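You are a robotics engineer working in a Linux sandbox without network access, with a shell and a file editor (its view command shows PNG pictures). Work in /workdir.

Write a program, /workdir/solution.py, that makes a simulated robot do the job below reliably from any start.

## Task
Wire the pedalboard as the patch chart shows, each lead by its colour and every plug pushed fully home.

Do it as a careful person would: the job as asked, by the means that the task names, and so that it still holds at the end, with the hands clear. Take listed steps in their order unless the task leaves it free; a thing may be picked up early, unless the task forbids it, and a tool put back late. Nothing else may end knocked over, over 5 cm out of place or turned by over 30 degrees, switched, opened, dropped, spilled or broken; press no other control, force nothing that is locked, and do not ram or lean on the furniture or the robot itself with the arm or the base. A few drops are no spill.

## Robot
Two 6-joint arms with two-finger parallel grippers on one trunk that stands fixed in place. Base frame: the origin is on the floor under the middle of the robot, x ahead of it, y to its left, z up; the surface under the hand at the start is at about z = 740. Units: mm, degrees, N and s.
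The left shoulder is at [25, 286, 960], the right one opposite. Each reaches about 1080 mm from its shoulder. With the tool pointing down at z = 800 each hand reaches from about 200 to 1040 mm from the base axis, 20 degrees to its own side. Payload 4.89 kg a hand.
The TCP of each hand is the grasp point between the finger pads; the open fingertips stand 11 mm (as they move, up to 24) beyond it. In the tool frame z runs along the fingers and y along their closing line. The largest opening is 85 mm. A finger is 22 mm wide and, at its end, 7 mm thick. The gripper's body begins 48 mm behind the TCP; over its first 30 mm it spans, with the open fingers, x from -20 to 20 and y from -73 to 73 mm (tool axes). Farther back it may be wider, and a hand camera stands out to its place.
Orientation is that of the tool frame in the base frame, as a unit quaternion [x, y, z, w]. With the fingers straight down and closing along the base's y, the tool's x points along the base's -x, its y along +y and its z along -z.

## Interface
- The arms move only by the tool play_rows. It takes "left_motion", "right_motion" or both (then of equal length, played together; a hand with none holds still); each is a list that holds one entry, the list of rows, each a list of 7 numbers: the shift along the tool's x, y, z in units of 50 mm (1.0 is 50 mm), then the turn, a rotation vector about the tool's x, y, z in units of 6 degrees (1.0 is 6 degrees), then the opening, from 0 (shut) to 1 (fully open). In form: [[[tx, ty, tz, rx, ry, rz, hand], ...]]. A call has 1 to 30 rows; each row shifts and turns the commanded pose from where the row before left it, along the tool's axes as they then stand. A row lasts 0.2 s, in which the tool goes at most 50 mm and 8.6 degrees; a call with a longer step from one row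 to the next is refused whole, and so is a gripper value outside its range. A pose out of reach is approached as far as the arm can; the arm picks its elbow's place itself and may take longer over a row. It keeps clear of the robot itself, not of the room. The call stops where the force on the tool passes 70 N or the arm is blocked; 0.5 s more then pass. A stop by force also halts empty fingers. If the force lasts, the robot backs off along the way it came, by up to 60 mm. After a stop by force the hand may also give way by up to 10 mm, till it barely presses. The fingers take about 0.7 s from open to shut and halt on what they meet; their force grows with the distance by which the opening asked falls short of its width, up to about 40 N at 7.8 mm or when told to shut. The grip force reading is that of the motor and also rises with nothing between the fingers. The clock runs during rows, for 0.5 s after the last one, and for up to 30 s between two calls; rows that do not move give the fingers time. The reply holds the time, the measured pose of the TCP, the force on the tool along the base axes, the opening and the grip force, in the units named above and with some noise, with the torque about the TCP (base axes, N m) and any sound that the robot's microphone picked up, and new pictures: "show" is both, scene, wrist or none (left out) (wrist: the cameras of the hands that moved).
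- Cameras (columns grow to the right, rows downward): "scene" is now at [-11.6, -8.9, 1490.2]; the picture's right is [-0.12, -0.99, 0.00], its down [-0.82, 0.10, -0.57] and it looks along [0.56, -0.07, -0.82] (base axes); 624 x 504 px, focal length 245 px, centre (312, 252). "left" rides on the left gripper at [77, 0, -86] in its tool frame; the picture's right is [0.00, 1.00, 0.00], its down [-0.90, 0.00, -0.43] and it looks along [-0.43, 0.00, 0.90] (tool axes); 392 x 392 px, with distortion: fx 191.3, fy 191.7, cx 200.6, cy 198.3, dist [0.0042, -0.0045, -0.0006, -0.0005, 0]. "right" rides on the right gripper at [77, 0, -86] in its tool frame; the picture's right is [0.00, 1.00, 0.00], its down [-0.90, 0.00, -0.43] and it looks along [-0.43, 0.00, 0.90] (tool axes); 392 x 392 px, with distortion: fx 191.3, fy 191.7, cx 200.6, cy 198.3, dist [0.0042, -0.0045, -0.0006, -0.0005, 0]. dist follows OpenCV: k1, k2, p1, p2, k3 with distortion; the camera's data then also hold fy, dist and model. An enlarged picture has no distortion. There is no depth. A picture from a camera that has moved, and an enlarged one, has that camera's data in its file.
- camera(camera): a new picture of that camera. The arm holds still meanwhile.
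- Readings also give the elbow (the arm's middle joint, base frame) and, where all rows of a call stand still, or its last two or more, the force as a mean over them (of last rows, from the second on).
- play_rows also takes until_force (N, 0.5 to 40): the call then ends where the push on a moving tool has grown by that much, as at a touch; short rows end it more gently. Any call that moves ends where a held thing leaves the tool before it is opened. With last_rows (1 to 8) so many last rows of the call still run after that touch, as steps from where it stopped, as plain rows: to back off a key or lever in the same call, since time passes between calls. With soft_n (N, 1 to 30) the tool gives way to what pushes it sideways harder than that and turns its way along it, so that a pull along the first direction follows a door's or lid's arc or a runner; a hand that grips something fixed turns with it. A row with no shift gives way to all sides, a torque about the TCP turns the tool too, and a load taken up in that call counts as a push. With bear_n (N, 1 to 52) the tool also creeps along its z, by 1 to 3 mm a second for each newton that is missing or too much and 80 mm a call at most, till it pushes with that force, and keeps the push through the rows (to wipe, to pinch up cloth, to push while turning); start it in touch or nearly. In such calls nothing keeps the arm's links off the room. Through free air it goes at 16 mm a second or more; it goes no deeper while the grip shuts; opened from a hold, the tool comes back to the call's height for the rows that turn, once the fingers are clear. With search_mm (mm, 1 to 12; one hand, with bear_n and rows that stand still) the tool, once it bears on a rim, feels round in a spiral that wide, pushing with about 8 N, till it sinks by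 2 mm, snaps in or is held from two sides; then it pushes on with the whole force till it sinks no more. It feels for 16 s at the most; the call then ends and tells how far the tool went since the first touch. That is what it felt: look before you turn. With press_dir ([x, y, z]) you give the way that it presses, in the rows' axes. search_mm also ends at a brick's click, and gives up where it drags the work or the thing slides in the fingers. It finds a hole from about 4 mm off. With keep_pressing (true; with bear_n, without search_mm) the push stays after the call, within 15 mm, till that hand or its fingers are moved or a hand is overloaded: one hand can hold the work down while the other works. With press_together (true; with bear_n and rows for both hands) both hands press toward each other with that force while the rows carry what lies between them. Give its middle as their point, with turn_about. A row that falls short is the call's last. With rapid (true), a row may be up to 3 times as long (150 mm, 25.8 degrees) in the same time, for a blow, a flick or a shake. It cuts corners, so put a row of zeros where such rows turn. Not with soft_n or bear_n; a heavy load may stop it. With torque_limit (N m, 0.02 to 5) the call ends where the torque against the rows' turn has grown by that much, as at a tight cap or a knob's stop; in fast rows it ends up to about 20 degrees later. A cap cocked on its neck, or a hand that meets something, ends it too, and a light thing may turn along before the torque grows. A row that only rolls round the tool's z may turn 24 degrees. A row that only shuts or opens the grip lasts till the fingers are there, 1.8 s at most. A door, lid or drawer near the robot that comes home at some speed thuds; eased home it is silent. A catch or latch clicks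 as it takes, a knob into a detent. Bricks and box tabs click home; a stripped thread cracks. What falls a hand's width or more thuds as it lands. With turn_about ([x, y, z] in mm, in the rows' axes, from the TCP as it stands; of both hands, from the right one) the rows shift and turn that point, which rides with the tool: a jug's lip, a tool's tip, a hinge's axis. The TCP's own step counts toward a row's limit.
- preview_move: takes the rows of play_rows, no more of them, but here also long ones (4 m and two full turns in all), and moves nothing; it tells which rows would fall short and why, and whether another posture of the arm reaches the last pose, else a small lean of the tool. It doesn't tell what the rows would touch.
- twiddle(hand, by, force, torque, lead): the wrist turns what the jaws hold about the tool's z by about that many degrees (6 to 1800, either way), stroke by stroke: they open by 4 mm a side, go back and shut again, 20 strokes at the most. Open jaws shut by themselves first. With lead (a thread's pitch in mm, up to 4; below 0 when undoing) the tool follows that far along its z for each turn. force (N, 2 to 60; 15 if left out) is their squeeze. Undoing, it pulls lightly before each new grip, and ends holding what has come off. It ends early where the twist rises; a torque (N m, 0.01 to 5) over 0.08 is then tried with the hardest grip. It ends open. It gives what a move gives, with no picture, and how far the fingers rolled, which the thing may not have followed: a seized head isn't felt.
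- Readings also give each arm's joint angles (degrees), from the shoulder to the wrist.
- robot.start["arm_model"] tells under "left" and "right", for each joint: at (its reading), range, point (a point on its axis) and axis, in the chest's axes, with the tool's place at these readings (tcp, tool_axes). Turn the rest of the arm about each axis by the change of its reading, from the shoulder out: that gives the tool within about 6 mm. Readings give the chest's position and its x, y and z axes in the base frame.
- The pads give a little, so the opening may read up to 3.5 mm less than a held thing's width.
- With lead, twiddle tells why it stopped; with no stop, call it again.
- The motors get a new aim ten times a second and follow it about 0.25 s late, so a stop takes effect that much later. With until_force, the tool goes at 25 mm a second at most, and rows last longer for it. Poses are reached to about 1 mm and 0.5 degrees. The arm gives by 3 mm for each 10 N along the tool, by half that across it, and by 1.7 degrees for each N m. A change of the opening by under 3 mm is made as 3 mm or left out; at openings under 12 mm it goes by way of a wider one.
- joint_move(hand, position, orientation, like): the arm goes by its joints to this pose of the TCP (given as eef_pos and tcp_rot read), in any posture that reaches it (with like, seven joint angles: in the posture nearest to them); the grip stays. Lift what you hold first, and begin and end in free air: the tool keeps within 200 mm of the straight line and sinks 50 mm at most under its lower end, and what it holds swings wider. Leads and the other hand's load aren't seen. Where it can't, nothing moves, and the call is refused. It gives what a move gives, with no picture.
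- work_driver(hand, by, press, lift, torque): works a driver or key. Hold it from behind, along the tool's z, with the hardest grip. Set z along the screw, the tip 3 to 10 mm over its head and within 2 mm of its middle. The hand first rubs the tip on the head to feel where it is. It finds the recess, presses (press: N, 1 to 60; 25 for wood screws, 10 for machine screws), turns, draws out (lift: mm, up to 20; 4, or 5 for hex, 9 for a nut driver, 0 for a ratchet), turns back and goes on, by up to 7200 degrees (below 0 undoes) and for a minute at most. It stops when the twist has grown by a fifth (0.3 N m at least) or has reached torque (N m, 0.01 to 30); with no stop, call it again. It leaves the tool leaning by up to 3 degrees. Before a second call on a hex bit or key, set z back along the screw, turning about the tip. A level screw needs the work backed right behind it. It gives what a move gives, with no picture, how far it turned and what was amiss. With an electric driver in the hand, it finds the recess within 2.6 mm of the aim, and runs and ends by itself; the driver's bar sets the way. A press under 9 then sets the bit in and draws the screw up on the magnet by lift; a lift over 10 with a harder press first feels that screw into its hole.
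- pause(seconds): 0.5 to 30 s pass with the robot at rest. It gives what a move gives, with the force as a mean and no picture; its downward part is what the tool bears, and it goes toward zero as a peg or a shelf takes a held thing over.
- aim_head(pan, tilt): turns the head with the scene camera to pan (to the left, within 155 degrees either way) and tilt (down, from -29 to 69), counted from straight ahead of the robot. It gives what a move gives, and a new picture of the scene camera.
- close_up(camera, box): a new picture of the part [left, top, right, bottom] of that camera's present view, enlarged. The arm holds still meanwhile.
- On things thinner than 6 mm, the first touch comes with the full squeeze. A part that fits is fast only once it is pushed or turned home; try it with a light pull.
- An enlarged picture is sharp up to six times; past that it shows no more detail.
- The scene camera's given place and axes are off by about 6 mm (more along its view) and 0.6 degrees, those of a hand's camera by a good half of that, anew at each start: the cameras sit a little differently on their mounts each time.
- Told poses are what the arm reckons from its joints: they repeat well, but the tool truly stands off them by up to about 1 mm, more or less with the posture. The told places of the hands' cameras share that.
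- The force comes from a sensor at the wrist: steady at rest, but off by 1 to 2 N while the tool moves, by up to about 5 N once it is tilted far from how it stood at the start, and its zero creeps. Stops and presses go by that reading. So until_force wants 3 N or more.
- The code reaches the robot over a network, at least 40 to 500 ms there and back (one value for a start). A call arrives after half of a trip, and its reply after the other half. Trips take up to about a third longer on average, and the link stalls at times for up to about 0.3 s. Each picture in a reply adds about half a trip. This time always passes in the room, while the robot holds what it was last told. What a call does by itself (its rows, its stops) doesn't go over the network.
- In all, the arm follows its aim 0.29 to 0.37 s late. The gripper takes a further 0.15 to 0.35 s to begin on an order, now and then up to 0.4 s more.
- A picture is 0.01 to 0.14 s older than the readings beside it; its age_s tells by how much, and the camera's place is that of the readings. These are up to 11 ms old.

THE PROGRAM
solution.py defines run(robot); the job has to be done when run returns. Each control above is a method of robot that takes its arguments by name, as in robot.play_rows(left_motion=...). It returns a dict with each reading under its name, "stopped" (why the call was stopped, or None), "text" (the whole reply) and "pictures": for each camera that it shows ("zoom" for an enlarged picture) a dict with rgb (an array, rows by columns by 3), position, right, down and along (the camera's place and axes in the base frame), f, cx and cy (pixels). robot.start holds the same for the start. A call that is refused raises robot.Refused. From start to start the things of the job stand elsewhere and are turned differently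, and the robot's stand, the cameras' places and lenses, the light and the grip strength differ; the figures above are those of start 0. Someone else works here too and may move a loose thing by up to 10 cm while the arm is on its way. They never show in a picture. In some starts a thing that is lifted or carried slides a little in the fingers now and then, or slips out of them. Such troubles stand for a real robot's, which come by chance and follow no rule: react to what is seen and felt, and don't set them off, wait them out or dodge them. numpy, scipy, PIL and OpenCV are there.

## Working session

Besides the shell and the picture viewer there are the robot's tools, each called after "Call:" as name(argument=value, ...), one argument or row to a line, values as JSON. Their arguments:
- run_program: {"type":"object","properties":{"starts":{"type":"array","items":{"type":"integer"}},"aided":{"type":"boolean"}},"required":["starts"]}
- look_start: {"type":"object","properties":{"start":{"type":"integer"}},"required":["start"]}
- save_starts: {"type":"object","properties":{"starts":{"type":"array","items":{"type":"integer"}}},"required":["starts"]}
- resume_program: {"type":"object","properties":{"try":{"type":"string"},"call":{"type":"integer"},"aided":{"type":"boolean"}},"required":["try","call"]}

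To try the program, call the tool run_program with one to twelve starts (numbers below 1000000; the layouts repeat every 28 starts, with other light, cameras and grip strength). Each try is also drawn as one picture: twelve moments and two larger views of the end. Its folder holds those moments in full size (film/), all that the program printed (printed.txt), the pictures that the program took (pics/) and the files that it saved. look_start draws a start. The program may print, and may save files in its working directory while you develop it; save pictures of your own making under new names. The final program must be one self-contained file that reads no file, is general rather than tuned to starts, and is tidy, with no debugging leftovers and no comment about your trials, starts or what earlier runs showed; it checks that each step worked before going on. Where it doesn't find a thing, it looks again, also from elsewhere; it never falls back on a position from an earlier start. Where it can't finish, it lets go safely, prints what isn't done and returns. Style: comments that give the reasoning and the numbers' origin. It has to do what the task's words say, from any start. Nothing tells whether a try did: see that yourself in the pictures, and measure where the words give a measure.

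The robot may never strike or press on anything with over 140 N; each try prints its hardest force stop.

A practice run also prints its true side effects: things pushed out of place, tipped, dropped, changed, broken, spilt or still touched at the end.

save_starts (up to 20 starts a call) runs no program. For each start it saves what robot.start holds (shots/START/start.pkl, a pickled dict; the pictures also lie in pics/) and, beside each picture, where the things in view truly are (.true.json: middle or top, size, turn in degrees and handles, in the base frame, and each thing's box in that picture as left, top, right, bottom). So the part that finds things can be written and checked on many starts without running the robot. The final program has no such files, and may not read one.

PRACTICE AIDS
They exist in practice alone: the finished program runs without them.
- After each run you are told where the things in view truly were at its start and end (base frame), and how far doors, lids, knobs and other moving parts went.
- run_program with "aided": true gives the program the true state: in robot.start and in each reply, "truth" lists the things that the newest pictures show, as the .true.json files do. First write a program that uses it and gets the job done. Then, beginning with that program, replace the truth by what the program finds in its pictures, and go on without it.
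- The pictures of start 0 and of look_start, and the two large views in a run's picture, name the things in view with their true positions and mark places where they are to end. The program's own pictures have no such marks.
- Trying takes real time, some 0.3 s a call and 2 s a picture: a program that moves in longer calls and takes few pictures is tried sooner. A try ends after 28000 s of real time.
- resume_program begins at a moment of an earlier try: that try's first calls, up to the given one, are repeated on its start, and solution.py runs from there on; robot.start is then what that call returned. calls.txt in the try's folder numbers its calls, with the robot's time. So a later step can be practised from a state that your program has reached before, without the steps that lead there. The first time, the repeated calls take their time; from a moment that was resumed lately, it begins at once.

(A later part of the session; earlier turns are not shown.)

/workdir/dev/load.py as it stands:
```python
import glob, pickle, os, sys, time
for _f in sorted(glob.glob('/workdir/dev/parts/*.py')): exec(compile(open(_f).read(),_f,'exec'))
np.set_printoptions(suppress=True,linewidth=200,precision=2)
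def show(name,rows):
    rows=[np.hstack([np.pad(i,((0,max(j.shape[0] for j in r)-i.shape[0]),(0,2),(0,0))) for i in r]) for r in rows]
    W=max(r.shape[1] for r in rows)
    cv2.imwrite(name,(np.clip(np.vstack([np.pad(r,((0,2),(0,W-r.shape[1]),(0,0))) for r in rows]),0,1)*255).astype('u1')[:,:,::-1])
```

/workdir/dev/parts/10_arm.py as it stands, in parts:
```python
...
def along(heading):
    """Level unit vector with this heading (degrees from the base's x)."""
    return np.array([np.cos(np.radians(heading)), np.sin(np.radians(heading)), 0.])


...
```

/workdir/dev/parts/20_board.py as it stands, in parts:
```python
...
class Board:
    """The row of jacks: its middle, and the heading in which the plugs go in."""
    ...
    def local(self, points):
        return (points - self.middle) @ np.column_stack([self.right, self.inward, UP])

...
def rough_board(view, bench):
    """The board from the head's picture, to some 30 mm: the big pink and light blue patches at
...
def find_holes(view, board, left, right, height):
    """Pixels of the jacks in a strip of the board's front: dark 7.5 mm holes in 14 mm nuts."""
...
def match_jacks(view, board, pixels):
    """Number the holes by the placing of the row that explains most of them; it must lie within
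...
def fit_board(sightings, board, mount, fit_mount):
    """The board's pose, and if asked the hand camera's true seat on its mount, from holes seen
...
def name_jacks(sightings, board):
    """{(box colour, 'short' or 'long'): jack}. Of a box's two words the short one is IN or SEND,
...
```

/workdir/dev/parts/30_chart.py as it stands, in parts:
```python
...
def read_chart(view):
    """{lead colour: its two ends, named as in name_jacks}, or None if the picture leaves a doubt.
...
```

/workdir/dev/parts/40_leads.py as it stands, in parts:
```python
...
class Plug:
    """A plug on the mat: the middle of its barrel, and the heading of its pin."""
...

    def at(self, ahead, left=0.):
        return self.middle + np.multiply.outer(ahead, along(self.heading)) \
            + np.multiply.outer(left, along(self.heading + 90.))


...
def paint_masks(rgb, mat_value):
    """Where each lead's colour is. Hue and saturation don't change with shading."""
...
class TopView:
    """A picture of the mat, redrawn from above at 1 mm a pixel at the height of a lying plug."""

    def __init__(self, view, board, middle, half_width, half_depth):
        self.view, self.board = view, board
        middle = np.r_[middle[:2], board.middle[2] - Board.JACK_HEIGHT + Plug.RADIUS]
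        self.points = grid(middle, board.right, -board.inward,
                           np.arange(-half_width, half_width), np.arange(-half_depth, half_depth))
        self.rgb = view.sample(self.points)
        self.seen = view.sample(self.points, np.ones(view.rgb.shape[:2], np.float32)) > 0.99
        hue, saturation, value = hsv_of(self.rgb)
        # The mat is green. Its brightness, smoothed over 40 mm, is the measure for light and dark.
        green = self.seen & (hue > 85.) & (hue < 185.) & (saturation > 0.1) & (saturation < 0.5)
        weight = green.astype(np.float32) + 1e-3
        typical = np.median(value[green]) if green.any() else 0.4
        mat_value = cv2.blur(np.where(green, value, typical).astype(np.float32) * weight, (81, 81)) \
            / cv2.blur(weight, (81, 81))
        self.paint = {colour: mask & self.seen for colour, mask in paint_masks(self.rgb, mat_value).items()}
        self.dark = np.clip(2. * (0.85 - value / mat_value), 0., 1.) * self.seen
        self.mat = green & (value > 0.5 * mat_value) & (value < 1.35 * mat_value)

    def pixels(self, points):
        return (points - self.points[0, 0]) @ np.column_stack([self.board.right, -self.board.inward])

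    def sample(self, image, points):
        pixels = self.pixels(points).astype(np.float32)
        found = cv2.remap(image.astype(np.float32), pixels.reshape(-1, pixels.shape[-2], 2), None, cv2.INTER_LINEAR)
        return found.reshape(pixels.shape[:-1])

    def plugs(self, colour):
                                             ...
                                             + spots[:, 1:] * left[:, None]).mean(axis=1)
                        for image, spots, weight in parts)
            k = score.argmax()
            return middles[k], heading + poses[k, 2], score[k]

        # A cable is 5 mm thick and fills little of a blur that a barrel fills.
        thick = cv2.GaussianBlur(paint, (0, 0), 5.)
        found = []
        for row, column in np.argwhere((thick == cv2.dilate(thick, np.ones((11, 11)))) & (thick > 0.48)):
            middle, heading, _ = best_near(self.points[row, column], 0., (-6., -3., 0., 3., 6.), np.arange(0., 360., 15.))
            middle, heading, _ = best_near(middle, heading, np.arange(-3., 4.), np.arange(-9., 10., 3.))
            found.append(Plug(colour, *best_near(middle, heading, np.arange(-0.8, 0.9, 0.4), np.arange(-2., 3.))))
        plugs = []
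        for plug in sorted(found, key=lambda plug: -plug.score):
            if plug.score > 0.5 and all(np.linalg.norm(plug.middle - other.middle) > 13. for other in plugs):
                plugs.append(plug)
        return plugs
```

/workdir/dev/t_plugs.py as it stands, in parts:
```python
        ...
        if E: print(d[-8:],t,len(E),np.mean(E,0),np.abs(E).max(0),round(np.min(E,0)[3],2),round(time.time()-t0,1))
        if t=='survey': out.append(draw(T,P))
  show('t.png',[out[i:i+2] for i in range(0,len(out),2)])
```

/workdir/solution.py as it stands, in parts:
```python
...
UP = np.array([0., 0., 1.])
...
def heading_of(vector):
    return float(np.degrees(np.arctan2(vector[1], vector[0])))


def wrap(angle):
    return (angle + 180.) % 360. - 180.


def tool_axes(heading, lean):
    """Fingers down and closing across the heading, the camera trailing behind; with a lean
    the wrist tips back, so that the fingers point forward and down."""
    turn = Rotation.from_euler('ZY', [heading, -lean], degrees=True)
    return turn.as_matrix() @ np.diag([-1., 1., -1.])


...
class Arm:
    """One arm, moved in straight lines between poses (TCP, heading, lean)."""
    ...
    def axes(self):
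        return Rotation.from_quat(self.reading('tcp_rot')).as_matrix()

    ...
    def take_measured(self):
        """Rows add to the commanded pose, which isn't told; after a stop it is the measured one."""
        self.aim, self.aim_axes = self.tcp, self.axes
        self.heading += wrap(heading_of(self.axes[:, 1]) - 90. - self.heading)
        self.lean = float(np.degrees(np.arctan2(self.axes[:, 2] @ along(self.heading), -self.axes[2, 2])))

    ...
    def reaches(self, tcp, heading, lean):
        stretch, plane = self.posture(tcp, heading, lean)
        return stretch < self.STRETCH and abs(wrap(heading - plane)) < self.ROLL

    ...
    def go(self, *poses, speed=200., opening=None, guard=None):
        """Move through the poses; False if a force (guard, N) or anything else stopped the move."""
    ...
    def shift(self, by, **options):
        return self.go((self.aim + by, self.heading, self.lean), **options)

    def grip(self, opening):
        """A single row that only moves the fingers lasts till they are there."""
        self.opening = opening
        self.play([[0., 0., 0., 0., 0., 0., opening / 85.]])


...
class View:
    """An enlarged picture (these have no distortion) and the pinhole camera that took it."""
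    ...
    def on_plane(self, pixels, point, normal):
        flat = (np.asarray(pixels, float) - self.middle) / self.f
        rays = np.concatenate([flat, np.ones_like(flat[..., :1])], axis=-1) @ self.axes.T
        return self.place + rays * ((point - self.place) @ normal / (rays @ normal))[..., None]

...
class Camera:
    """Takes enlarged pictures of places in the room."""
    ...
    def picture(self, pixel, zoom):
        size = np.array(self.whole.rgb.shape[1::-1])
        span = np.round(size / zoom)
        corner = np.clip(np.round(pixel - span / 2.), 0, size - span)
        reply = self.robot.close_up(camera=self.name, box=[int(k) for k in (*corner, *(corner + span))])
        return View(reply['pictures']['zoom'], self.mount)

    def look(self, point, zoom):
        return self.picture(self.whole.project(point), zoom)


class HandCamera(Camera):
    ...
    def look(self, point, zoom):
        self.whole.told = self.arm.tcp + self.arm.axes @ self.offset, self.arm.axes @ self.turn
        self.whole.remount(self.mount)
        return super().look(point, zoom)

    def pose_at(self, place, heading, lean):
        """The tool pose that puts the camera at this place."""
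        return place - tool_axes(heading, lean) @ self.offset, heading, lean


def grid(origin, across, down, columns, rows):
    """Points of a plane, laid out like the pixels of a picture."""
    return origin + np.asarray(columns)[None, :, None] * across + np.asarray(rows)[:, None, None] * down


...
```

View /workdir/dev/t.png

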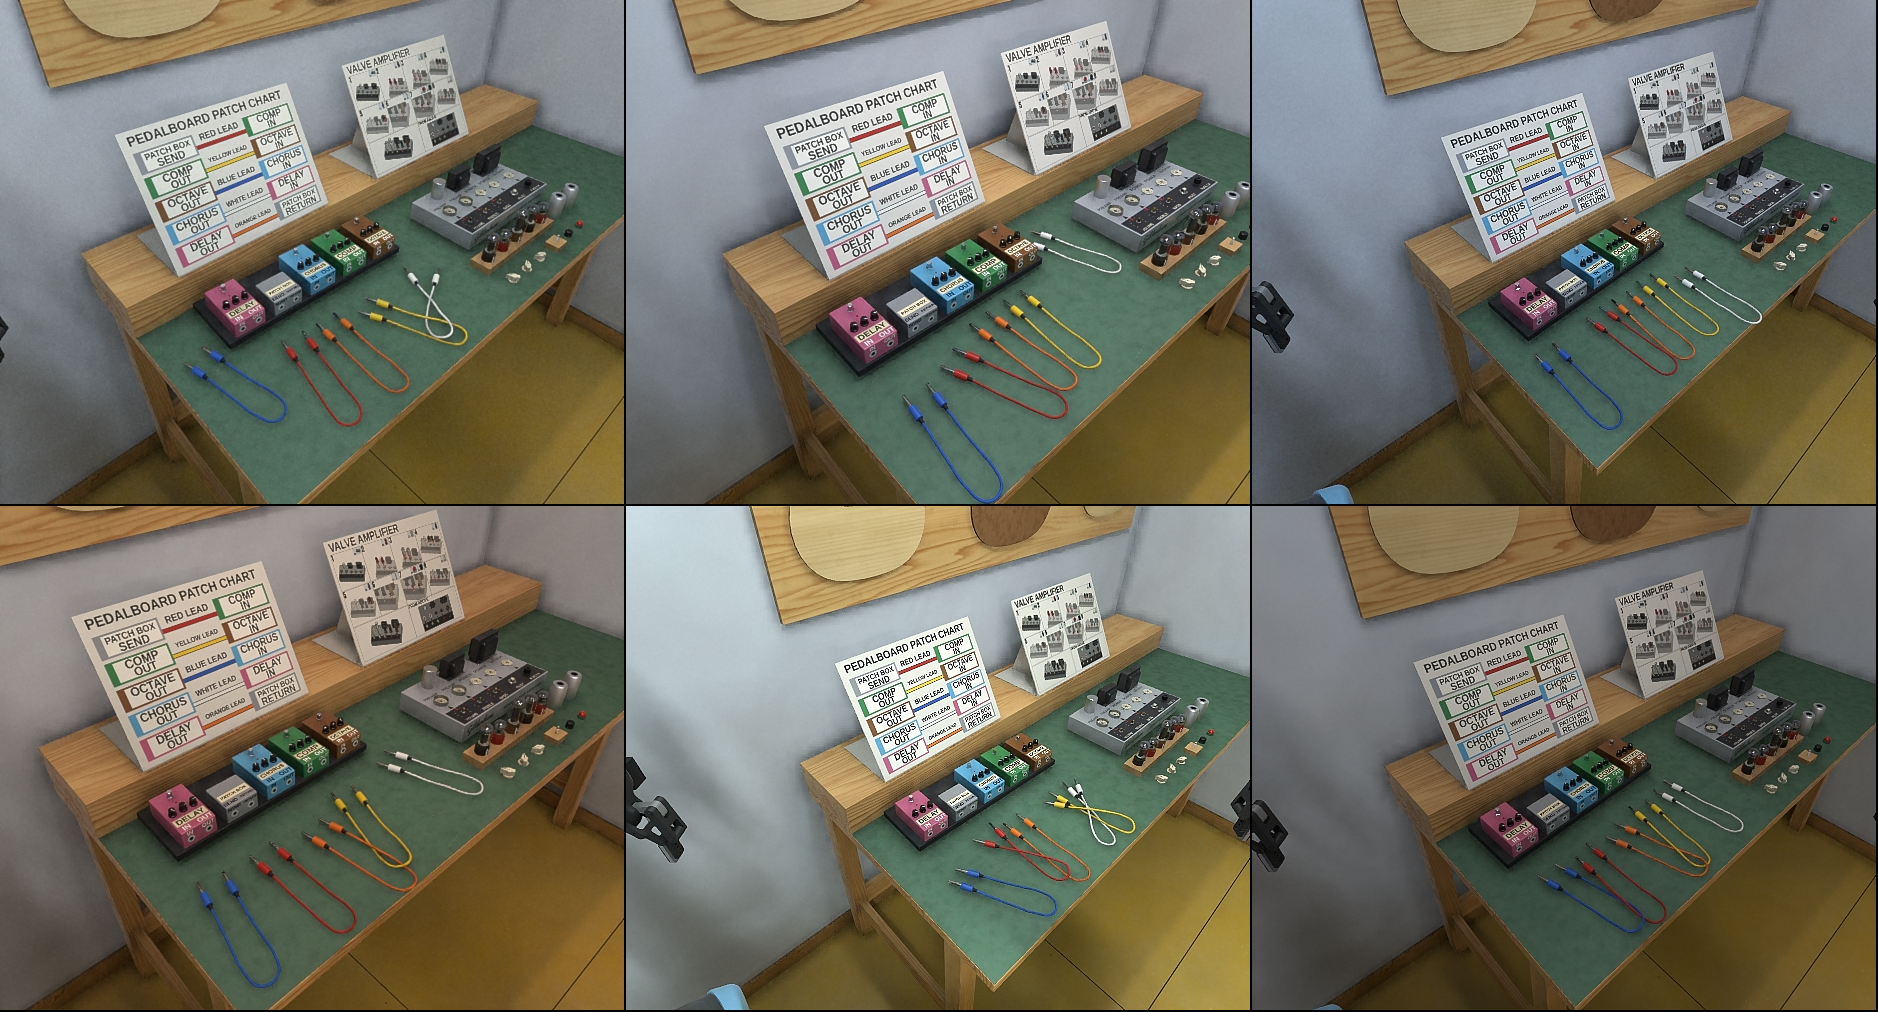

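```bash
cd /workdir/dev; python - <<'E'
s=open('parts/40_leads.py').read()
s=s.replace('''        self.mat = green & (value > 0.5 * mat_value) & (value < 1.35 * mat_value)
''','''        self.mat = green & (value > 0.4 * mat_value) & (value < 1.35 * mat_value)
        # The floor and the pedals have the leads' colours too. Plugs are sought on the bench only:
        # there, closing over 30 mm leaves mat, and the board doesn't hide it.
        bench = cv2.morphologyEx(self.mat.astype(np.uint8), cv2.MORPH_OPEN, np.ones((5, 5)))
        bench = cv2.morphologyEx(bench, cv2.MORPH_CLOSE, np.ones((71, 71)))
        corners = [board.at(*corner) for corner in itertools.product((-245., 245.), (-3., 147.), (-44., -17.))]
        corners += [board.at(*corner) for corner in itertools.product((-228., 228.), (0., 130.), (36.,))]
        self.bench = (bench > 0) & ~self.shade(np.array(corners))
''')
s=s.replace('''    def sample(self, image, points):
        pixels = self.pixels(points).astype(np.float32)
''','''    def shade(self, corners):
        """The pixels that a convex body with these corners covers."""
        hull = cv2.convexHull(np.round(self.pixels(corners)).astype(np.int32))
        return cv2.fillConvexPoly(np.zeros(self.seen.shape, np.uint8), hull, 1) > 0

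    def sample(self, image, points):
        pixels = self.pixels(points).astype(np.float32)
''')
s=s.replace('''        return (points - self.points[0, 0]) @ np.column_stack([self.board.right, -self.board.inward])
''','''        """Where points appear; those that stand higher do so farther from the camera."""
        rays, corner = points - self.view.place, self.points[0, 0] - self.view.place
        return (rays * corner[2] / rays[..., 2:] - corner) @ np.column_stack([self.board.right, -self.board.inward])
''')
s=s.replace('''        for row, column in np.argwhere((thick == cv2.dilate(thick, np.ones((11, 11)))) & (thick > 0.48)):
''','''        peaks = (thick == cv2.dilate(thick, np.ones((11, 11)))) & (thick > 0.48) & (thick < 0.99) & self.bench
        for row, column in np.argwhere(peaks):
''')
s=s.replace('''            if plug.score > 0.5 and all(np.linalg.norm(plug.middle - other.middle) > 13. for other in plugs):
''','''            if plug.score > 0.6 and all(other.room_at(plug.at(np.array([-10., 10.]))).min() > 4. for other in plugs):
''')
s=s.replace('''    def at(self, ahead, left=0.):
        return self.middle + np.multiply.outer(ahead, along(self.heading)) \\
            + np.multiply.outer(left, along(self.heading + 90.))
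''','''    def at(self, ahead, left=0., up=0.):
        return self.middle + np.multiply.outer(ahead, along(self.heading)) \\
            + np.multiply.outer(left, along(self.heading + 90.)) + np.multiply.outer(up, UP)

    def room_at(self, points):
        """Level distance to the plug's outline, below zero inside it."""
        ahead, left = ((points - self.middle) @ along(self.heading + turn) for turn in (0., 90.))
        room = np.inf
        for back, front, radius in ((-self.SHOULDER, self.SHOULDER, self.RADIUS), (self.BOOT, self.TIP, 3.5)):
            beyond = np.array([np.maximum(back - ahead, ahead - front), np.abs(left) - radius])
            room = np.minimum(room, np.hypot(*np.maximum(beyond, 0.)) + np.minimum(beyond.max(axis=0), 0.))
        return room
''')
open('parts/40_leads.py','w').write(s)
E
sed -i "s/if t=='survey': out.append(draw(T,P))/if t=='survey': out.append(draw(T,P)*(0.5+0.5*T.bench[...,None]))\n        else: out2.append(np.where(T.mat[...,None],T.rgb*.5,np.maximum(T.rgb,.25)+.1))/; s/^out=\[\]/out=[];out2=[]/" t_plugs.py; echo "  show('t2.png',[out2[i:i+8] for i in range(0,len(out2),8)])" >> t_plugs.py; timeout 200 python t_plugs.py | grep -E "false|survey"
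```

```text
_start12 survey 10 [-0.79  0.58  0.6   1.08] [  1.72   1.21 179.     1.18] 0.87 0.7
   false yellow [  82.79 -103.72  -37.  ] 0.86
_start15 survey 10 [-0.31 -1.16 -1.    0.93] [1.65 2.58 3.   1.08] 0.64 0.6
   false red [-103.55 -114.93  -37.  ] 0.8
   false yellow [-314.25   -4.74  -37.  ] 0.77
   false yellow [ 89.91 -68.91 -37.  ] 0.86
_start16 survey 10 [-0.28  1.67  0.1   1.05] [0.71 2.48 1.   1.15] 1.0 0.6
_start18 survey 10 [-2.39 -0.67  0.9   1.06] [3.72 1.76 3.   1.23] 0.93 0.6
   false yellow [ 157.02 -166.57  -37.  ] 0.6
_start22 survey 10 [  0.54   0.78 -35.8    1.07] [  2.17   1.41 180.     1.18] 0.96 0.7
   false yellow [ 160.01 -176.57  -37.  ] 0.64
   false yellow [  81.63 -132.93  -37.  ] 0.6
8_start6 survey 10 [-1.42  1.39  0.1   0.98] [2.31 2.04 2.   1.12] 0.82 0.7
   false yellow [-325.05  -15.45  -37.  ] 0.88
8_start8 survey 10 [-1.45  0.25 -0.6   1.05] [2.4  1.01 2.   1.12] 0.95 0.4
8_start9 survey 10 [0.49 1.55 0.2  1.02] [1.88 3.64 2.   1.18] 0.87 0.7
```

View /workdir/dev/t2.png

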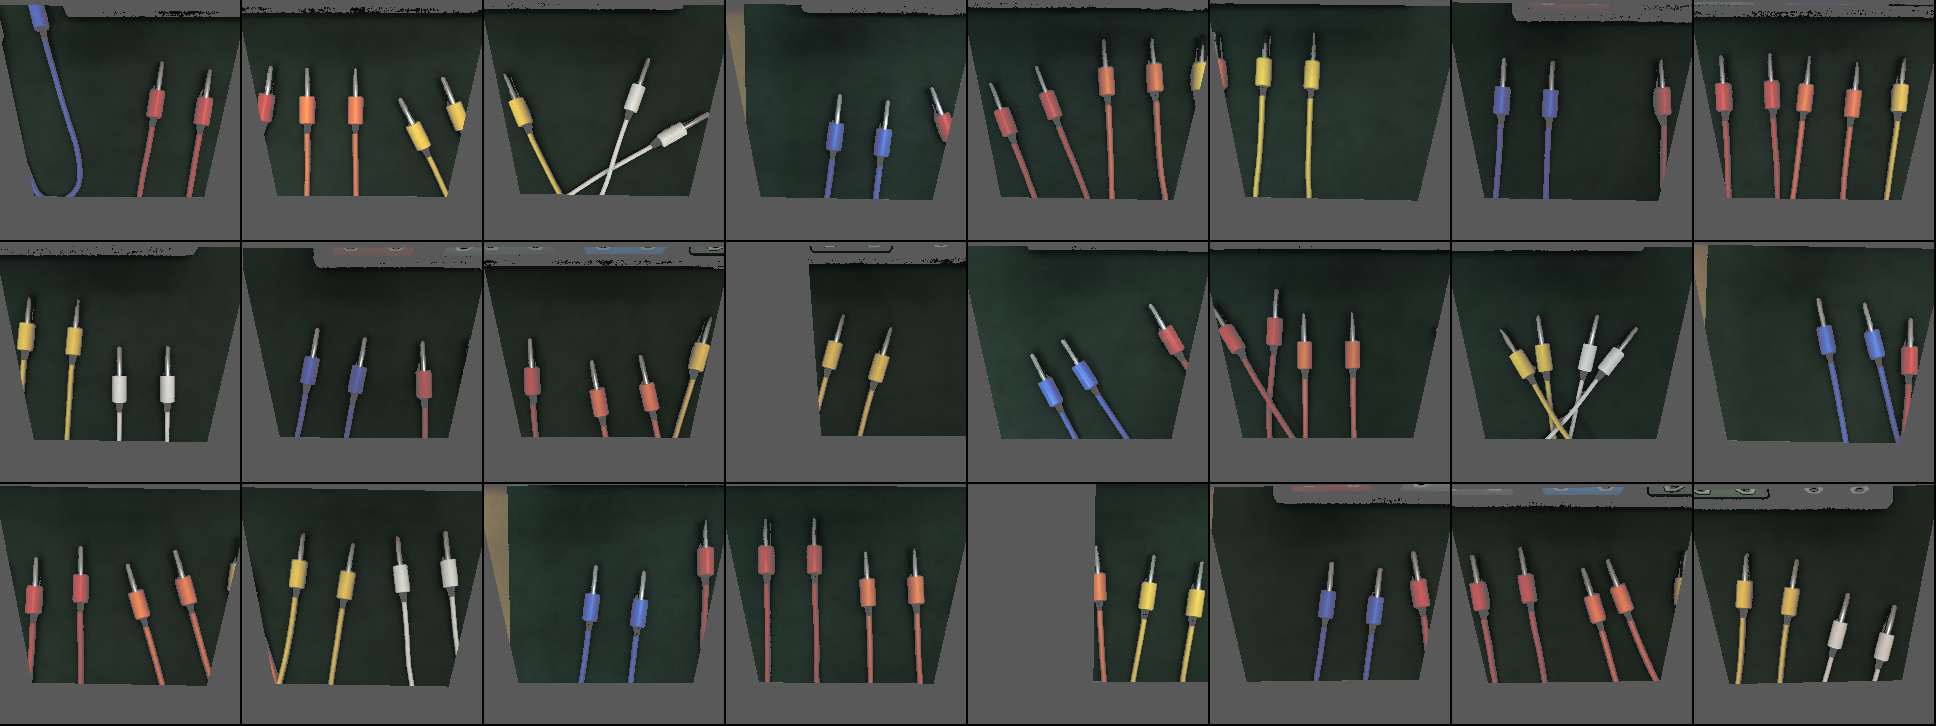

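```bash
cd /workdir/dev; cat > parts/50_grasp.py <<'E'


# ---------------------------------------------------------------- planning a grasp

# A finger is 22 mm wide, 7 mm thick at its end and 14 mm higher up. Nearly shut, the fingers
# touch the bench when the TCP is 24.7 mm over it.
FINGER_WIDTH, FINGER_END, FINGER_THICK, FINGER_REACH = 22., 7., 14., 24.7


def tool_pose(tips, heading, lean):
    """The tool's pose that has the middle of the fingertips at this point."""
    return tips - FINGER_REACH * tool_axes(heading, lean)[:, 2], heading, lean


def tips_on(plug, lean):
    """Where the fingertips take a lying plug: their lowest corner 1 mm over the mat, and their
    front 4 mm behind the barrel's shoulder, which is to go right up to the jack."""
    cosine, sine = np.cos(np.radians(lean)), np.sin(np.radians(lean))
    return plug.at(plug.SHOULDER - 4. - FINGER_WIDTH / 2. * cosine, 0., 1. + FINGER_WIDTH / 2. * sine - plug.RADIUS)


def hand_points(tips, heading, lean, sideways, heights):
    """Points of the hand, across the fingers' width, at these distances from the fingertips."""
    x, y, z = tool_axes(heading, lean).T
    spots = np.array(list(itertools.product(np.linspace(-0.5, 0.5, 7) * FINGER_WIDTH, sideways, heights)))
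    return tips + spots @ np.array([x, y, -z])


class Grasp:
    """How to get the fingers down on both sides of a plug.

    The cables of plugged leads arch over the mat. One that is caught between the fingers would be
    carried along, so where one is near, the fingers come down shut beside it, slide to just over
    the barrel, and push it away as they open."""

    def __init__(self, top, plug, lean, neighbours, raised):
        self.plug, self.lean = plug, lean
        self.tips = tips_on(plug, lean)
        own = plug.room_at(top.points) < 2.5
        others = np.min([np.full(own.shape, np.inf)] + [other.room_at(top.points) for other in neighbours], axis=0)
        # A cable runs on straight for some way behind its boot.
        stub = top.shade(plug.at(np.array([-20., -20., -60., -60.]), np.array([-5., 5., -12., 12.])))
        cables = np.any([top.paint[colour] & ~((own | stub) & (colour == plug.colour))
                         for colour in top.paint], axis=0) & (others > 2.5)
        arches = cables & np.any([top.paint[colour] for colour in raised] + [np.zeros_like(own)], axis=0)
        arch_room = room_around(arches)

        # Pins mirror the mat, so other plugs count by their outlines rather than by their looks.
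        things = cv2.morphologyEx((~top.mat & ~own & (others > 2.5)).astype(np.uint8), cv2.MORPH_OPEN, np.ones((3, 3)))
        room = np.minimum(room_around((things > 0) & (arch_room > 3.)), others)
        faces, self.room = [], np.inf
        for side in (1., -1.):
            # 5 mm beside the barrel is plenty; with less room the finger goes into the middle of it.
            plays = np.arange(5., -1.6, -0.5)
            rooms = [min(play, top.sample(room, hand_points(
                self.tips, plug.heading, lean, side * (plug.RADIUS + play + np.linspace(0., FINGER_END, 4)), [4.])).min())
                for play in plays]
            faces.append(plug.RADIUS + plays[np.argmax(rooms)])
            self.room = min(self.room, max(rooms))
        self.opening, self.aside = sum(faces), (faces[0] - faces[1]) / 2. * along(plug.heading + 90.)

        def arch_room_at(tips, half_width, heights):
            sideways = np.linspace(-half_width, half_width, 13)
            return top.sample(arch_room, hand_points(tips, plug.heading, lean, sideways, heights)).min()

        self.entry = None
        if arch_room_at(self.tips + self.aside, self.opening / 2. + FINGER_END, np.arange(12., 55., 7.)) < 3.:
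            shifts = [plug.at(ahead, left) - plug.middle
                      for ahead, left in itertools.product(np.arange(-30., 31., 6.), np.arange(-30., 31., 2.))]
            self.entry = max(shifts, key=lambda shift: min(arch_room_at(
                self.tips + shift, FINGER_END, np.arange(12., 55., 7.)), 4.) - 0.05 * np.linalg.norm(shift))


def room_around(mask):
    """Distance from the mask in pixels, below zero inside it."""
    outside, inside = (cv2.distanceTransform(part.astype(np.uint8), cv2.DIST_L2, 5) for part in (~mask, mask))
    return np.minimum(np.where(mask, 0.5 - inside, outside - 0.5), 1000.)


def barrel_shift(view, plug):
    """How far ahead of and to the left of its supposed place a held plug's barrel is seen, by its
    rear and its front edge: (rear, front, left). None if there is no barrel of that colour."""
    aheads, lefts = np.arange(-27., 27., 0.2), np.arange(-9., 9.01, 0.2)

    def strip(lefts, up):
        return view.sample(grid(plug.at(0., 0., up), along(plug.heading), along(plug.heading + 90.), aheads, lefts))

    middle = strip(np.arange(-3., 3., 0.5), 6.)[:, np.abs(aheads) < 7.]
    bright = np.median(middle.max(axis=2))

    def painted(rgb):
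        return paint_masks(rgb, 0.45 * bright)[plug.colour]

    if painted(middle).mean() < 0.6:
        return None
    # The camera sees the boot meet the barrel 4 mm over the axis, and the shoulder on both sides
    # of the pin, 5.5 mm over it.
    boot = strip(np.arange(-1.5, 1.6, 0.3), 4.).max(axis=2).mean(axis=0) / bright
    rear = aheads[aheads < 0.][np.argmax(np.cumsum(0.42 - boot[aheads < 0.]) - np.minimum.accumulate(np.cumsum(0.42 - boot[aheads < 0.])))]
    shoulder = painted(strip(np.array([-4.8, -4.4, 4.4, 4.8]), 5.3)).mean(axis=0)
    front = aheads[aheads > 0.][np.argmax(np.cumsum(shoulder[aheads > 0.] - 0.5))]
    across = strip(lefts, 0.)[:, (aheads > rear + 8.) & (aheads < front - 2.)]
    width = painted(across).mean(axis=1)
    return np.array([rear + plug.SHOULDER, front - plug.SHOULDER, width @ lefts / max(width.sum(), 1.)])
E
cat > parts/60_job.py <<'E'


# ---------------------------------------------------------------- the job

class Setback(Exception):
    """A step didn't work; the hand lets go, and the job goes on from a new look."""


class Stuck(Exception):
    """The job can't go on."""


class Wiring:
    def __init__(self, robot):
        self.robot = robot
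        self.arm = Arm(robot, 'right')
        self.head, self.eye = Camera(robot, 'scene'), HandCamera(robot, self.arm)
        self.bench = 740.       # as the task says; feel_bench measures it
        self.board = None
        self.wanted = {}        # jack: colour of its lead
        self.plugged = set()
        self.setbacks = []      # the colour of each try that failed

    # ---- moving and looking

    def travel(self, tcp, heading, lean, **options):
        """Go to a pose high over the bench, or as near to it as the arm reaches."""
        while not self.arm.reaches(tcp, heading, lean) and np.hypot(*(tcp - self.arm.base)[:2]) > 500.:
            tcp = tcp - 10. * along(heading_of(tcp - self.arm.base))
        if not self.arm.go((tcp, heading, lean), **options):
            raise Stuck(f'the arm was stopped on its way: {self.arm.reply["stopped"]}')

    def pan_head(self, pan, tilt):
        self.head.whole = View(self.robot.aim_head(pan=pan, tilt=tilt)['pictures']['scene'])

    def find_board_roughly(self):
        for pan, tilt, zoom in ((3., 40., 1.7), (3., 40., 1.), (25., 45., 1.3), (-20., 45., 1.3), (0., 55., 1.)):
            self.pan_head(pan, tilt)
            board = rough_board(self.head.picture(self.head.whole.middle, zoom), self.bench)
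            if board is not None:
                return board
        raise Stuck('the pedalboard was not found')

    def sight_jacks(self, board, right, turn, slope, distance, lean):
        """Look at the row of jacks from a place given by its bearing from a point of the row."""
        target, heading = board.at(right), board.heading + turn
        back = np.sin(np.radians(slope)) * UP - np.cos(np.radians(slope)) * along(heading)
        self.travel(*self.eye.pose_at(target + distance * back, heading, lean))
        view = self.eye.look(target, 1.9)
        board, holes = match_jacks(view, board, find_holes(view, board, -290., 290., 45.))
        return board, (view, holes)

    def measure_board(self):
        """Find the jacks and read their names. Seen from well different sides, the same holes also
        tell how the hand's camera truly sits on its mount."""
        for higher in (0., 8., -6.):
            board, sightings = self.find_board_roughly(), []
            self.travel(board.at(0., -180., 260.), board.heading, 0.)
            for right, turn, slope, distance, lean in ((-110., 0., 45., 290., 20.), (110., 0., 45., 290., 20.),
                                                       (60., 35., 55., 230., 10.), (-60., -35., 55., 230., 10.),
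                                                       (0., 0., 30., 260., 40.)):
                board, sighting = self.sight_jacks(board, right, turn, slope + higher, distance, lean)
                sightings.append(sighting)
            if len({jack for _, holes in sightings for jack in holes}) < len(Board.JACKS):
                continue
            board, mount, miss = fit_board(sightings, board, np.zeros(6), True)
            names = name_jacks(sightings, board)
            if miss < 0.6 and names is not None:
                self.board, self.eye.mount = board, mount
                return names
        raise Stuck('the jacks were not all found and named')

    def read_patch(self, names):
        """The chart stands behind the board. Two pictures of it must read alike."""
        readings = []
        for up, right, zoom in itertools.product((165., 230., 100.), (-30., 80., -140.), (4., 3.2)):
            chart = read_chart(self.head.look(self.board.at(right, 260., up), zoom))
            if chart is not None:
                wanted = {int(names[end]): colour for colour, ends in chart.items() for end in ends}
                if wanted in readings:
                    self.wanted = wanted
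                    return
                readings.append(wanted)
        raise Stuck('the patch chart could not be read')

    def survey(self, right=0., inward=-178., height=380.):
        """The mat before the board from above."""
        place = self.board.at(right, inward, height - Board.JACK_HEIGHT)
        self.travel(*self.eye.pose_at(place, self.board.heading, 0.))
        view = self.eye.picture(self.eye.whole.middle, 1.)
        return TopView(view, self.board, self.board.at(0., -120.), 400, 240, self.bench)

    def feel_bench(self):
        """The plugs are taken 1 mm over the mat, so its height is felt, on its barest spot."""
        top = self.survey()
        room = room_around(~top.mat)
        room[(self.board.room_at(top.points) < 70.) | (np.abs(self.board.local(top.points)[..., 0]) > 200.)] = 0.
        spot = top.points[np.unravel_index(room.argmax(), room.shape)] - Plug.RADIUS * UP
        self.travel(*tool_pose(spot + 60. * UP, self.board.heading, 0.), opening=14.)
        self.arm.go(tool_pose(spot + 10. * UP, self.board.heading, 0.), guard=4.)
        if self.arm.go(tool_pose(spot - 12. * UP, self.board.heading, 0.), speed=4., guard=3.):
            raise Stuck('the bench was not felt where it was seen')
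        self.bench = self.arm.tcp[2] - FINGER_REACH
        self.rise()

    def rise(self, height=120.):
        """Draw the fingers out along their length, till their tips are this high over the bench."""
        pointing = self.arm.aim_axes[:, 2]
        way = (self.bench + height - self.arm.aim[2]) / pointing[2] - FINGER_REACH
        if way < 0.:
            self.arm.shift(way * pointing, speed=120.)

    # ---- choosing

    def open_jacks(self, colour):
        return [jack for jack in sorted(self.wanted) if self.wanted[jack] == colour and jack not in self.plugged]

    def loose_plugs(self, top):
        """The plugs on the mat; those that are in their jacks show over it too."""
        seated = [top.pixels(self.board.at(Board.JACKS[jack], -13.)) for jack in self.plugged]
        plugs = []
        for colour in top.paint:
            if self.open_jacks(colour):
                plugs += [plug for plug in top.plugs(colour) if all(
                    np.linalg.norm(top.pixels(plug.middle) - pixel) > 10. for pixel in seated)][:len(self.open_jacks(colour))]
        return plugs

    def choose(self, plugs):
        """The next (plug, jack). A lead is finished before the next is begun. Leads with short
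        ways go first, so that the long ones are laid over the rest; and of a lead the nearer jack,
        so that its other plug stays where it lies. The left plug takes the left jack, which keeps
        the stiff cable from curling."""
        jobs = []
        for colour in {plug.colour for plug in plugs}:
            own = sorted((plug for plug in plugs if plug.colour == colour), key=lambda plug: self.board.local(plug.middle)[0])
            jacks = self.open_jacks(colour)
            pairs = list(zip(own, jacks) if len(own) == len(jacks) else itertools.product(own, jacks))
            ways = [np.linalg.norm(plug.middle - self.board.jack(jack)) for plug, jack in pairs]
            for pair, way in zip(pairs, ways):
                jobs.append(((self.setbacks.count(colour) // 2, len(jacks), max(ways), way), pair))
        return min(jobs, key=lambda job: job[0])[1]

    def lean_for(self, plug, jack):
        """The least lean with which the arm reaches the plug and its jack, or None."""
        for lean in np.arange(0., 31., 5.):
            tips = tips_on(plug, lean)
            seat = self.board.at(Board.JACKS[jack], -8.)
            if all(self.arm.reaches(*tool_pose(point + up * UP, heading, lean)) for point, heading, up in (
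                    (tips, plug.heading, 0.), (tips, plug.heading, 90.), (seat, self.board.heading, 0.))):
                return lean
        return None

    # ---- one plug

    def plan_grasp(self, plug, lean):
        """Look at the plug again from where the hand will come down."""
        for _ in range(3):
            tcp, heading, lean = tool_pose(tips_on(plug, lean), plug.heading, lean)
            self.travel(tcp - 150. * tool_axes(heading, lean)[:, 2], heading, lean, opening=24.)
            top = TopView(self.eye.look(plug.at(-15.), 1.8), self.board, plug.middle, 110, 110, self.bench)
            plugs = self.loose_plugs(top)
            own = [other for other in plugs if other.colour == plug.colour]
            if not own:
                break
            before, plug = plug, min(own, key=lambda other: np.linalg.norm(other.middle - plug.middle))
            if np.linalg.norm(plug.middle - before.middle) < 10. and abs(wrap(plug.heading - before.heading)) < 15.:
                plugs.remove(plug)
                return Grasp(top, plug, lean, plugs, {self.wanted[jack] for jack in self.plugged})
        raise Setback('the plug is no longer where it was')

    def feel(self, *poses, guard, speed=200., what):
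        if not self.arm.go(*poses, guard=guard, speed=speed):
            raise Setback(f'stopped {what}')

    def take(self, grasp):
        """Grip the plug. Returns where the fingertips are from the barrel's middle (ahead, up)."""
        plug, arm = grasp.plug, self.arm
        back = -tool_axes(plug.heading, grasp.lean)[:, 2]

        def pose(shift, over):
            return tool_pose(grasp.tips + shift + over * back / back[2], plug.heading, grasp.lean)

        if grasp.entry is None:
            arm.go(pose(grasp.aside, 60.), opening=grasp.opening)
            self.feel(pose(grasp.aside, 18.), guard=5., what='over the plug')
        else:
            arm.go(pose(grasp.entry, 75.), opening=0.)
            self.feel(pose(grasp.entry, 16.), pose(grasp.aside, 16.), guard=8., what='between the cables')
            arm.grip(grasp.opening)
        self.feel(pose(grasp.aside, 0.), speed=10., guard=5., what='beside the plug')
        if np.linalg.norm(grasp.aside) > 1.:
            arm.go(pose(0., 0.), speed=15.)
        arm.grip(0.)
        if abs(arm.gap - 13.7) > 1.6:
            raise Setback(f'the fingers shut to {arm.gap} mm')
        offset = arm.tcp + FINGER_REACH * arm.axes[:, 2] - plug.middle
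        return offset @ along(plug.heading), offset[2]

    def held_plug(self, colour, hold):
        heading = self.arm.heading
        tips = self.arm.tcp + FINGER_REACH * self.arm.axes[:, 2]
        return Plug(colour, tips - hold[0] * along(heading) - hold[1] * UP, heading)

    def plug_in(self, plug, jack):
        arm, board, colour = self.arm, self.board, plug.colour
        lean = self.lean_for(plug, jack)
        if lean is None:
            raise Setback('out of reach')
        grasp = self.plan_grasp(plug, lean)
        hold = self.take(grasp)
        held = self.held_plug(colour, hold)
        first = barrel_shift(self.eye.look(held.at(15.), 2.8), held)
        if first is None:
            raise Setback('no plug between the fingers')
        hold = hold[0] - first[:2].mean(), hold[1]
        hole = np.r_[board.jack(jack)[:2], self.bench + Board.JACK_HEIGHT]

        def pose(depth, up=0.):
            """The pin's tip this deep in the jack."""
            return tool_pose(hole + (depth - Plug.TIP + hold[0]) * board.inward + (hold[1] + up) * UP, board.heading, lean)

        lifted = arm.aim + 80. * UP, arm.heading, lean
        self.feel(lifted, pose(-25., 43.), pose(-12.), guard=7., what='with the plug in hand')
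        held = self.held_plug(colour, hold)
        view = self.eye.look(held.at(20.), 2.8)
        second = barrel_shift(view, held)
        if second is None:
            raise Setback('the plug has left the fingers')
        near = Board(board.jack(jack), board.heading)
        holes = [view.on_plane(pixel, near.middle, UP) for pixel in find_holes(view, near, -16., 16., 16.)]
        if not holes:
            raise Setback('the jack is not to be seen')
        seen = near.local(min(holes, key=lambda point: np.linalg.norm(point - near.middle)))
        hole = hole + (seen[0] + second[2]) * board.right
        note('jack', jack, 'hold', hold, 'first', first, 'second', second, 'seen', seen)
        arm.go(pose(-4.), speed=30.)
        rest = arm.force
        self.feel(pose(9.), speed=6., guard=8., what='at the rim of the jack')
        arm.go(pose(38.), speed=8., guard=26.)
        snapped = 'snap' in arm.reply['text']
        depth = (arm.tcp - pose(0.)[0]) @ board.inward
        push = (rest - arm.force) @ board.inward
        note('snap', snapped, 'depth', depth, 'push', push)
        arm.shift((arm.tcp - arm.aim) * (push > 3.), speed=20.)
        arm.grip(26.)
        if not snapped:
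            raise Setback('no snap')
        self.plugged.add(jack)
        self.rise()

    def let_go(self):
        self.arm.take_measured()
        if self.arm.gap < 20. and self.arm.gap > 3.:
            self.arm.shift(UP * (self.bench + FINGER_REACH + 4. - self.arm.aim[2]), guard=4.)
            self.arm.grip(26.)
        self.rise()

    def work(self):
        # The left hand isn't needed; both leave the head's view of the bench.
        Arm(self.robot, 'left').go((np.array([330., 430., 1080.]), 0., 0.))
        self.travel(np.array([400., -430., 1080.]), 0., 0.)
        names = self.measure_board()
        self.travel(np.array([400., -430., 1080.]), 0., 0.)
        self.read_patch(names)
        self.feel_bench()
        while len(self.plugged) < len(self.wanted) and len(self.setbacks) < 5:
            plugs = self.loose_plugs(self.survey())
            if not plugs:
                raise Stuck('no loose plug is to be seen')
            plug, jack = self.choose(plugs)
            try:
                self.plug_in(plug, jack)
            except Setback as setback:
                print(f'{plug.colour} plug: {setback}')
                self.setbacks.append(plug.colour)
                self.let_go()
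        self.survey()


def run(robot):
    wiring = Wiring(robot)
    try:
        wiring.work()
    except Stuck as stuck:
        print(f'Stopped: {stuck}.')
    print('plugged', len(wiring.plugged))
E
python - <<'E'
s=open('/workdir/dev/parts/40_leads.py').read()
s=s.replace("def __init__(self, view, board, middle, half_width, half_depth):","def __init__(self, view, board, middle, half_width, half_depth, bench):").replace("board.middle[2] - Board.JACK_HEIGHT + Plug.RADIUS]","bench + Plug.RADIUS]")
open('/workdir/dev/parts/40_leads.py','w').write(s)
E
cat > debug.py <<'E'


# ======== practice logging (not part of the final program)
import pickle as _pk, sys as _sys, traceback as _tb, time as _time
np.set_printoptions(suppress=True, precision=1, linewidth=200)
_LOG, _TXT, _T = [], open('log.txt', 'w'), [0.]
def _fmt(x):
    if isinstance(x, (float, np.floating)): return '%.1f' % x
    if isinstance(x, (tuple, list)): return '(' + ' '.join(map(_fmt, x)) + ')'
    if isinstance(x, Plug): return '%s@%s/%.0f/%.2f' % (x.colour, _W[0].board.local(x.middle)[:2].round(), wrap(x.heading - _W[0].board.heading), x.score)
    if isinstance(x, Grasp): return 'Grasp(%s lean %.0f room %.1f open %.1f aside %.1f entry %s)' % (_fmt(x.plug), x.lean, x.room, x.opening, np.linalg.norm(x.aside), None if x.entry is None else x.entry.round())
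    if isinstance(x, (TopView, View, Board)): return type(x).__name__
    return str(x)
def note(*a):
    _TXT.write('%6.1f #%d ' % (_T[0], len(_LOG)) + ' '.join(map(_fmt, a)) + '\n'); _TXT.flush()
_print = print
def print(*a):
    note('PRINT', *a); _print(*a)
_W = []
def _trace(cls, name):
    f = getattr(cls, name)
    def g(self, *a, **k):
        if not _W: _W.append(self)
        r = f(self, *a, **k); note(name, *a, '->', r); return r
    setattr(cls, name, g)
for _n in TRACED:
    if hasattr(Wiring, _n): _trace(Wiring, _n)
class _Proxy:
    def __init__(s, robot): s.r, s.start, s.Refused = robot, robot.start, robot.Refused
    def __getattr__(s, name):
        def call(**k):
            r = getattr(s.r, name)(**k); _T[0] = r.get('t', _T[0])
            fr, where = _sys._getframe(1), []
            while fr and fr.f_code.co_name != 'run':
                if fr.f_code.co_name not in ('g', 'play', '<lambda>'): where.append('%s:%d' % (fr.f_code.co_name, fr.f_lineno))
                fr = fr.f_back
            w = _W[0] if _W else None
            keep = {a: b for a, b in r.items() if not a.startswith('left')}
            if 'zoom' in r.get('pictures', {}):
                z = dict(r['pictures']['zoom']); z['rgb'] = cv2.imencode('.png', z['rgb'])[1]; keep['pictures'] = {'zoom': z}
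            else: keep['pictures'] = {}
            _LOG.append(dict(name=name, args=k, where=where, reply=keep, state=w and w.board and (w.board.middle, w.board.heading, w.eye.mount, w.bench, set(w.plugged))))
            if name == 'play_rows' and 'right_motion' in k:
                extra = [l[:70] for l in r['text'].split('\n') if l.startswith(('heard', 'stopped'))]
                p = np.array(r['right_eef_pos'])
                note('   ', '<'.join(where[:3]), w.board.local(p) if w and w.board else p, 'F', np.array(r['right_wrist_force']) @ (np.column_stack([w.board.right, w.board.inward, UP]) if w and w.board else np.eye(3)), 'gap', r['right_finger_gap'], *extra)
            return r
        return call
_run = run
def run(robot):
    try: _run(_Proxy(robot))
    except Exception: note(_tb.format_exc()); _print(_tb.format_exc()[-600:])
    finally:
        note('cpu', _time.process_time()); _pk.dump(_LOG, open('log.pkl', 'wb'))
E
cat > build.sh <<'E'
#!/bin/bash
# build.sh [final]
cd /workdir/dev
if [ "$1" = final ]; then cat parts/*.py | grep -v '^ *note(' > ../solution.py
else (cat parts/*.py; echo; cat traced.py debug.py) > ../solution.py; fi
python -m pyflakes ../solution.py 2>/dev/null; python -c "import ast;ast.parse(open('/workdir/solution.py').read())"; wc -l ../solution.py
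E
echo "TRACED = ['measure_board','feel_bench','loose_plugs','choose','plan_grasp','take']" > traced.py; chmod +x build.sh; ./build.sh
```

```text
1030 ../solution.py
```

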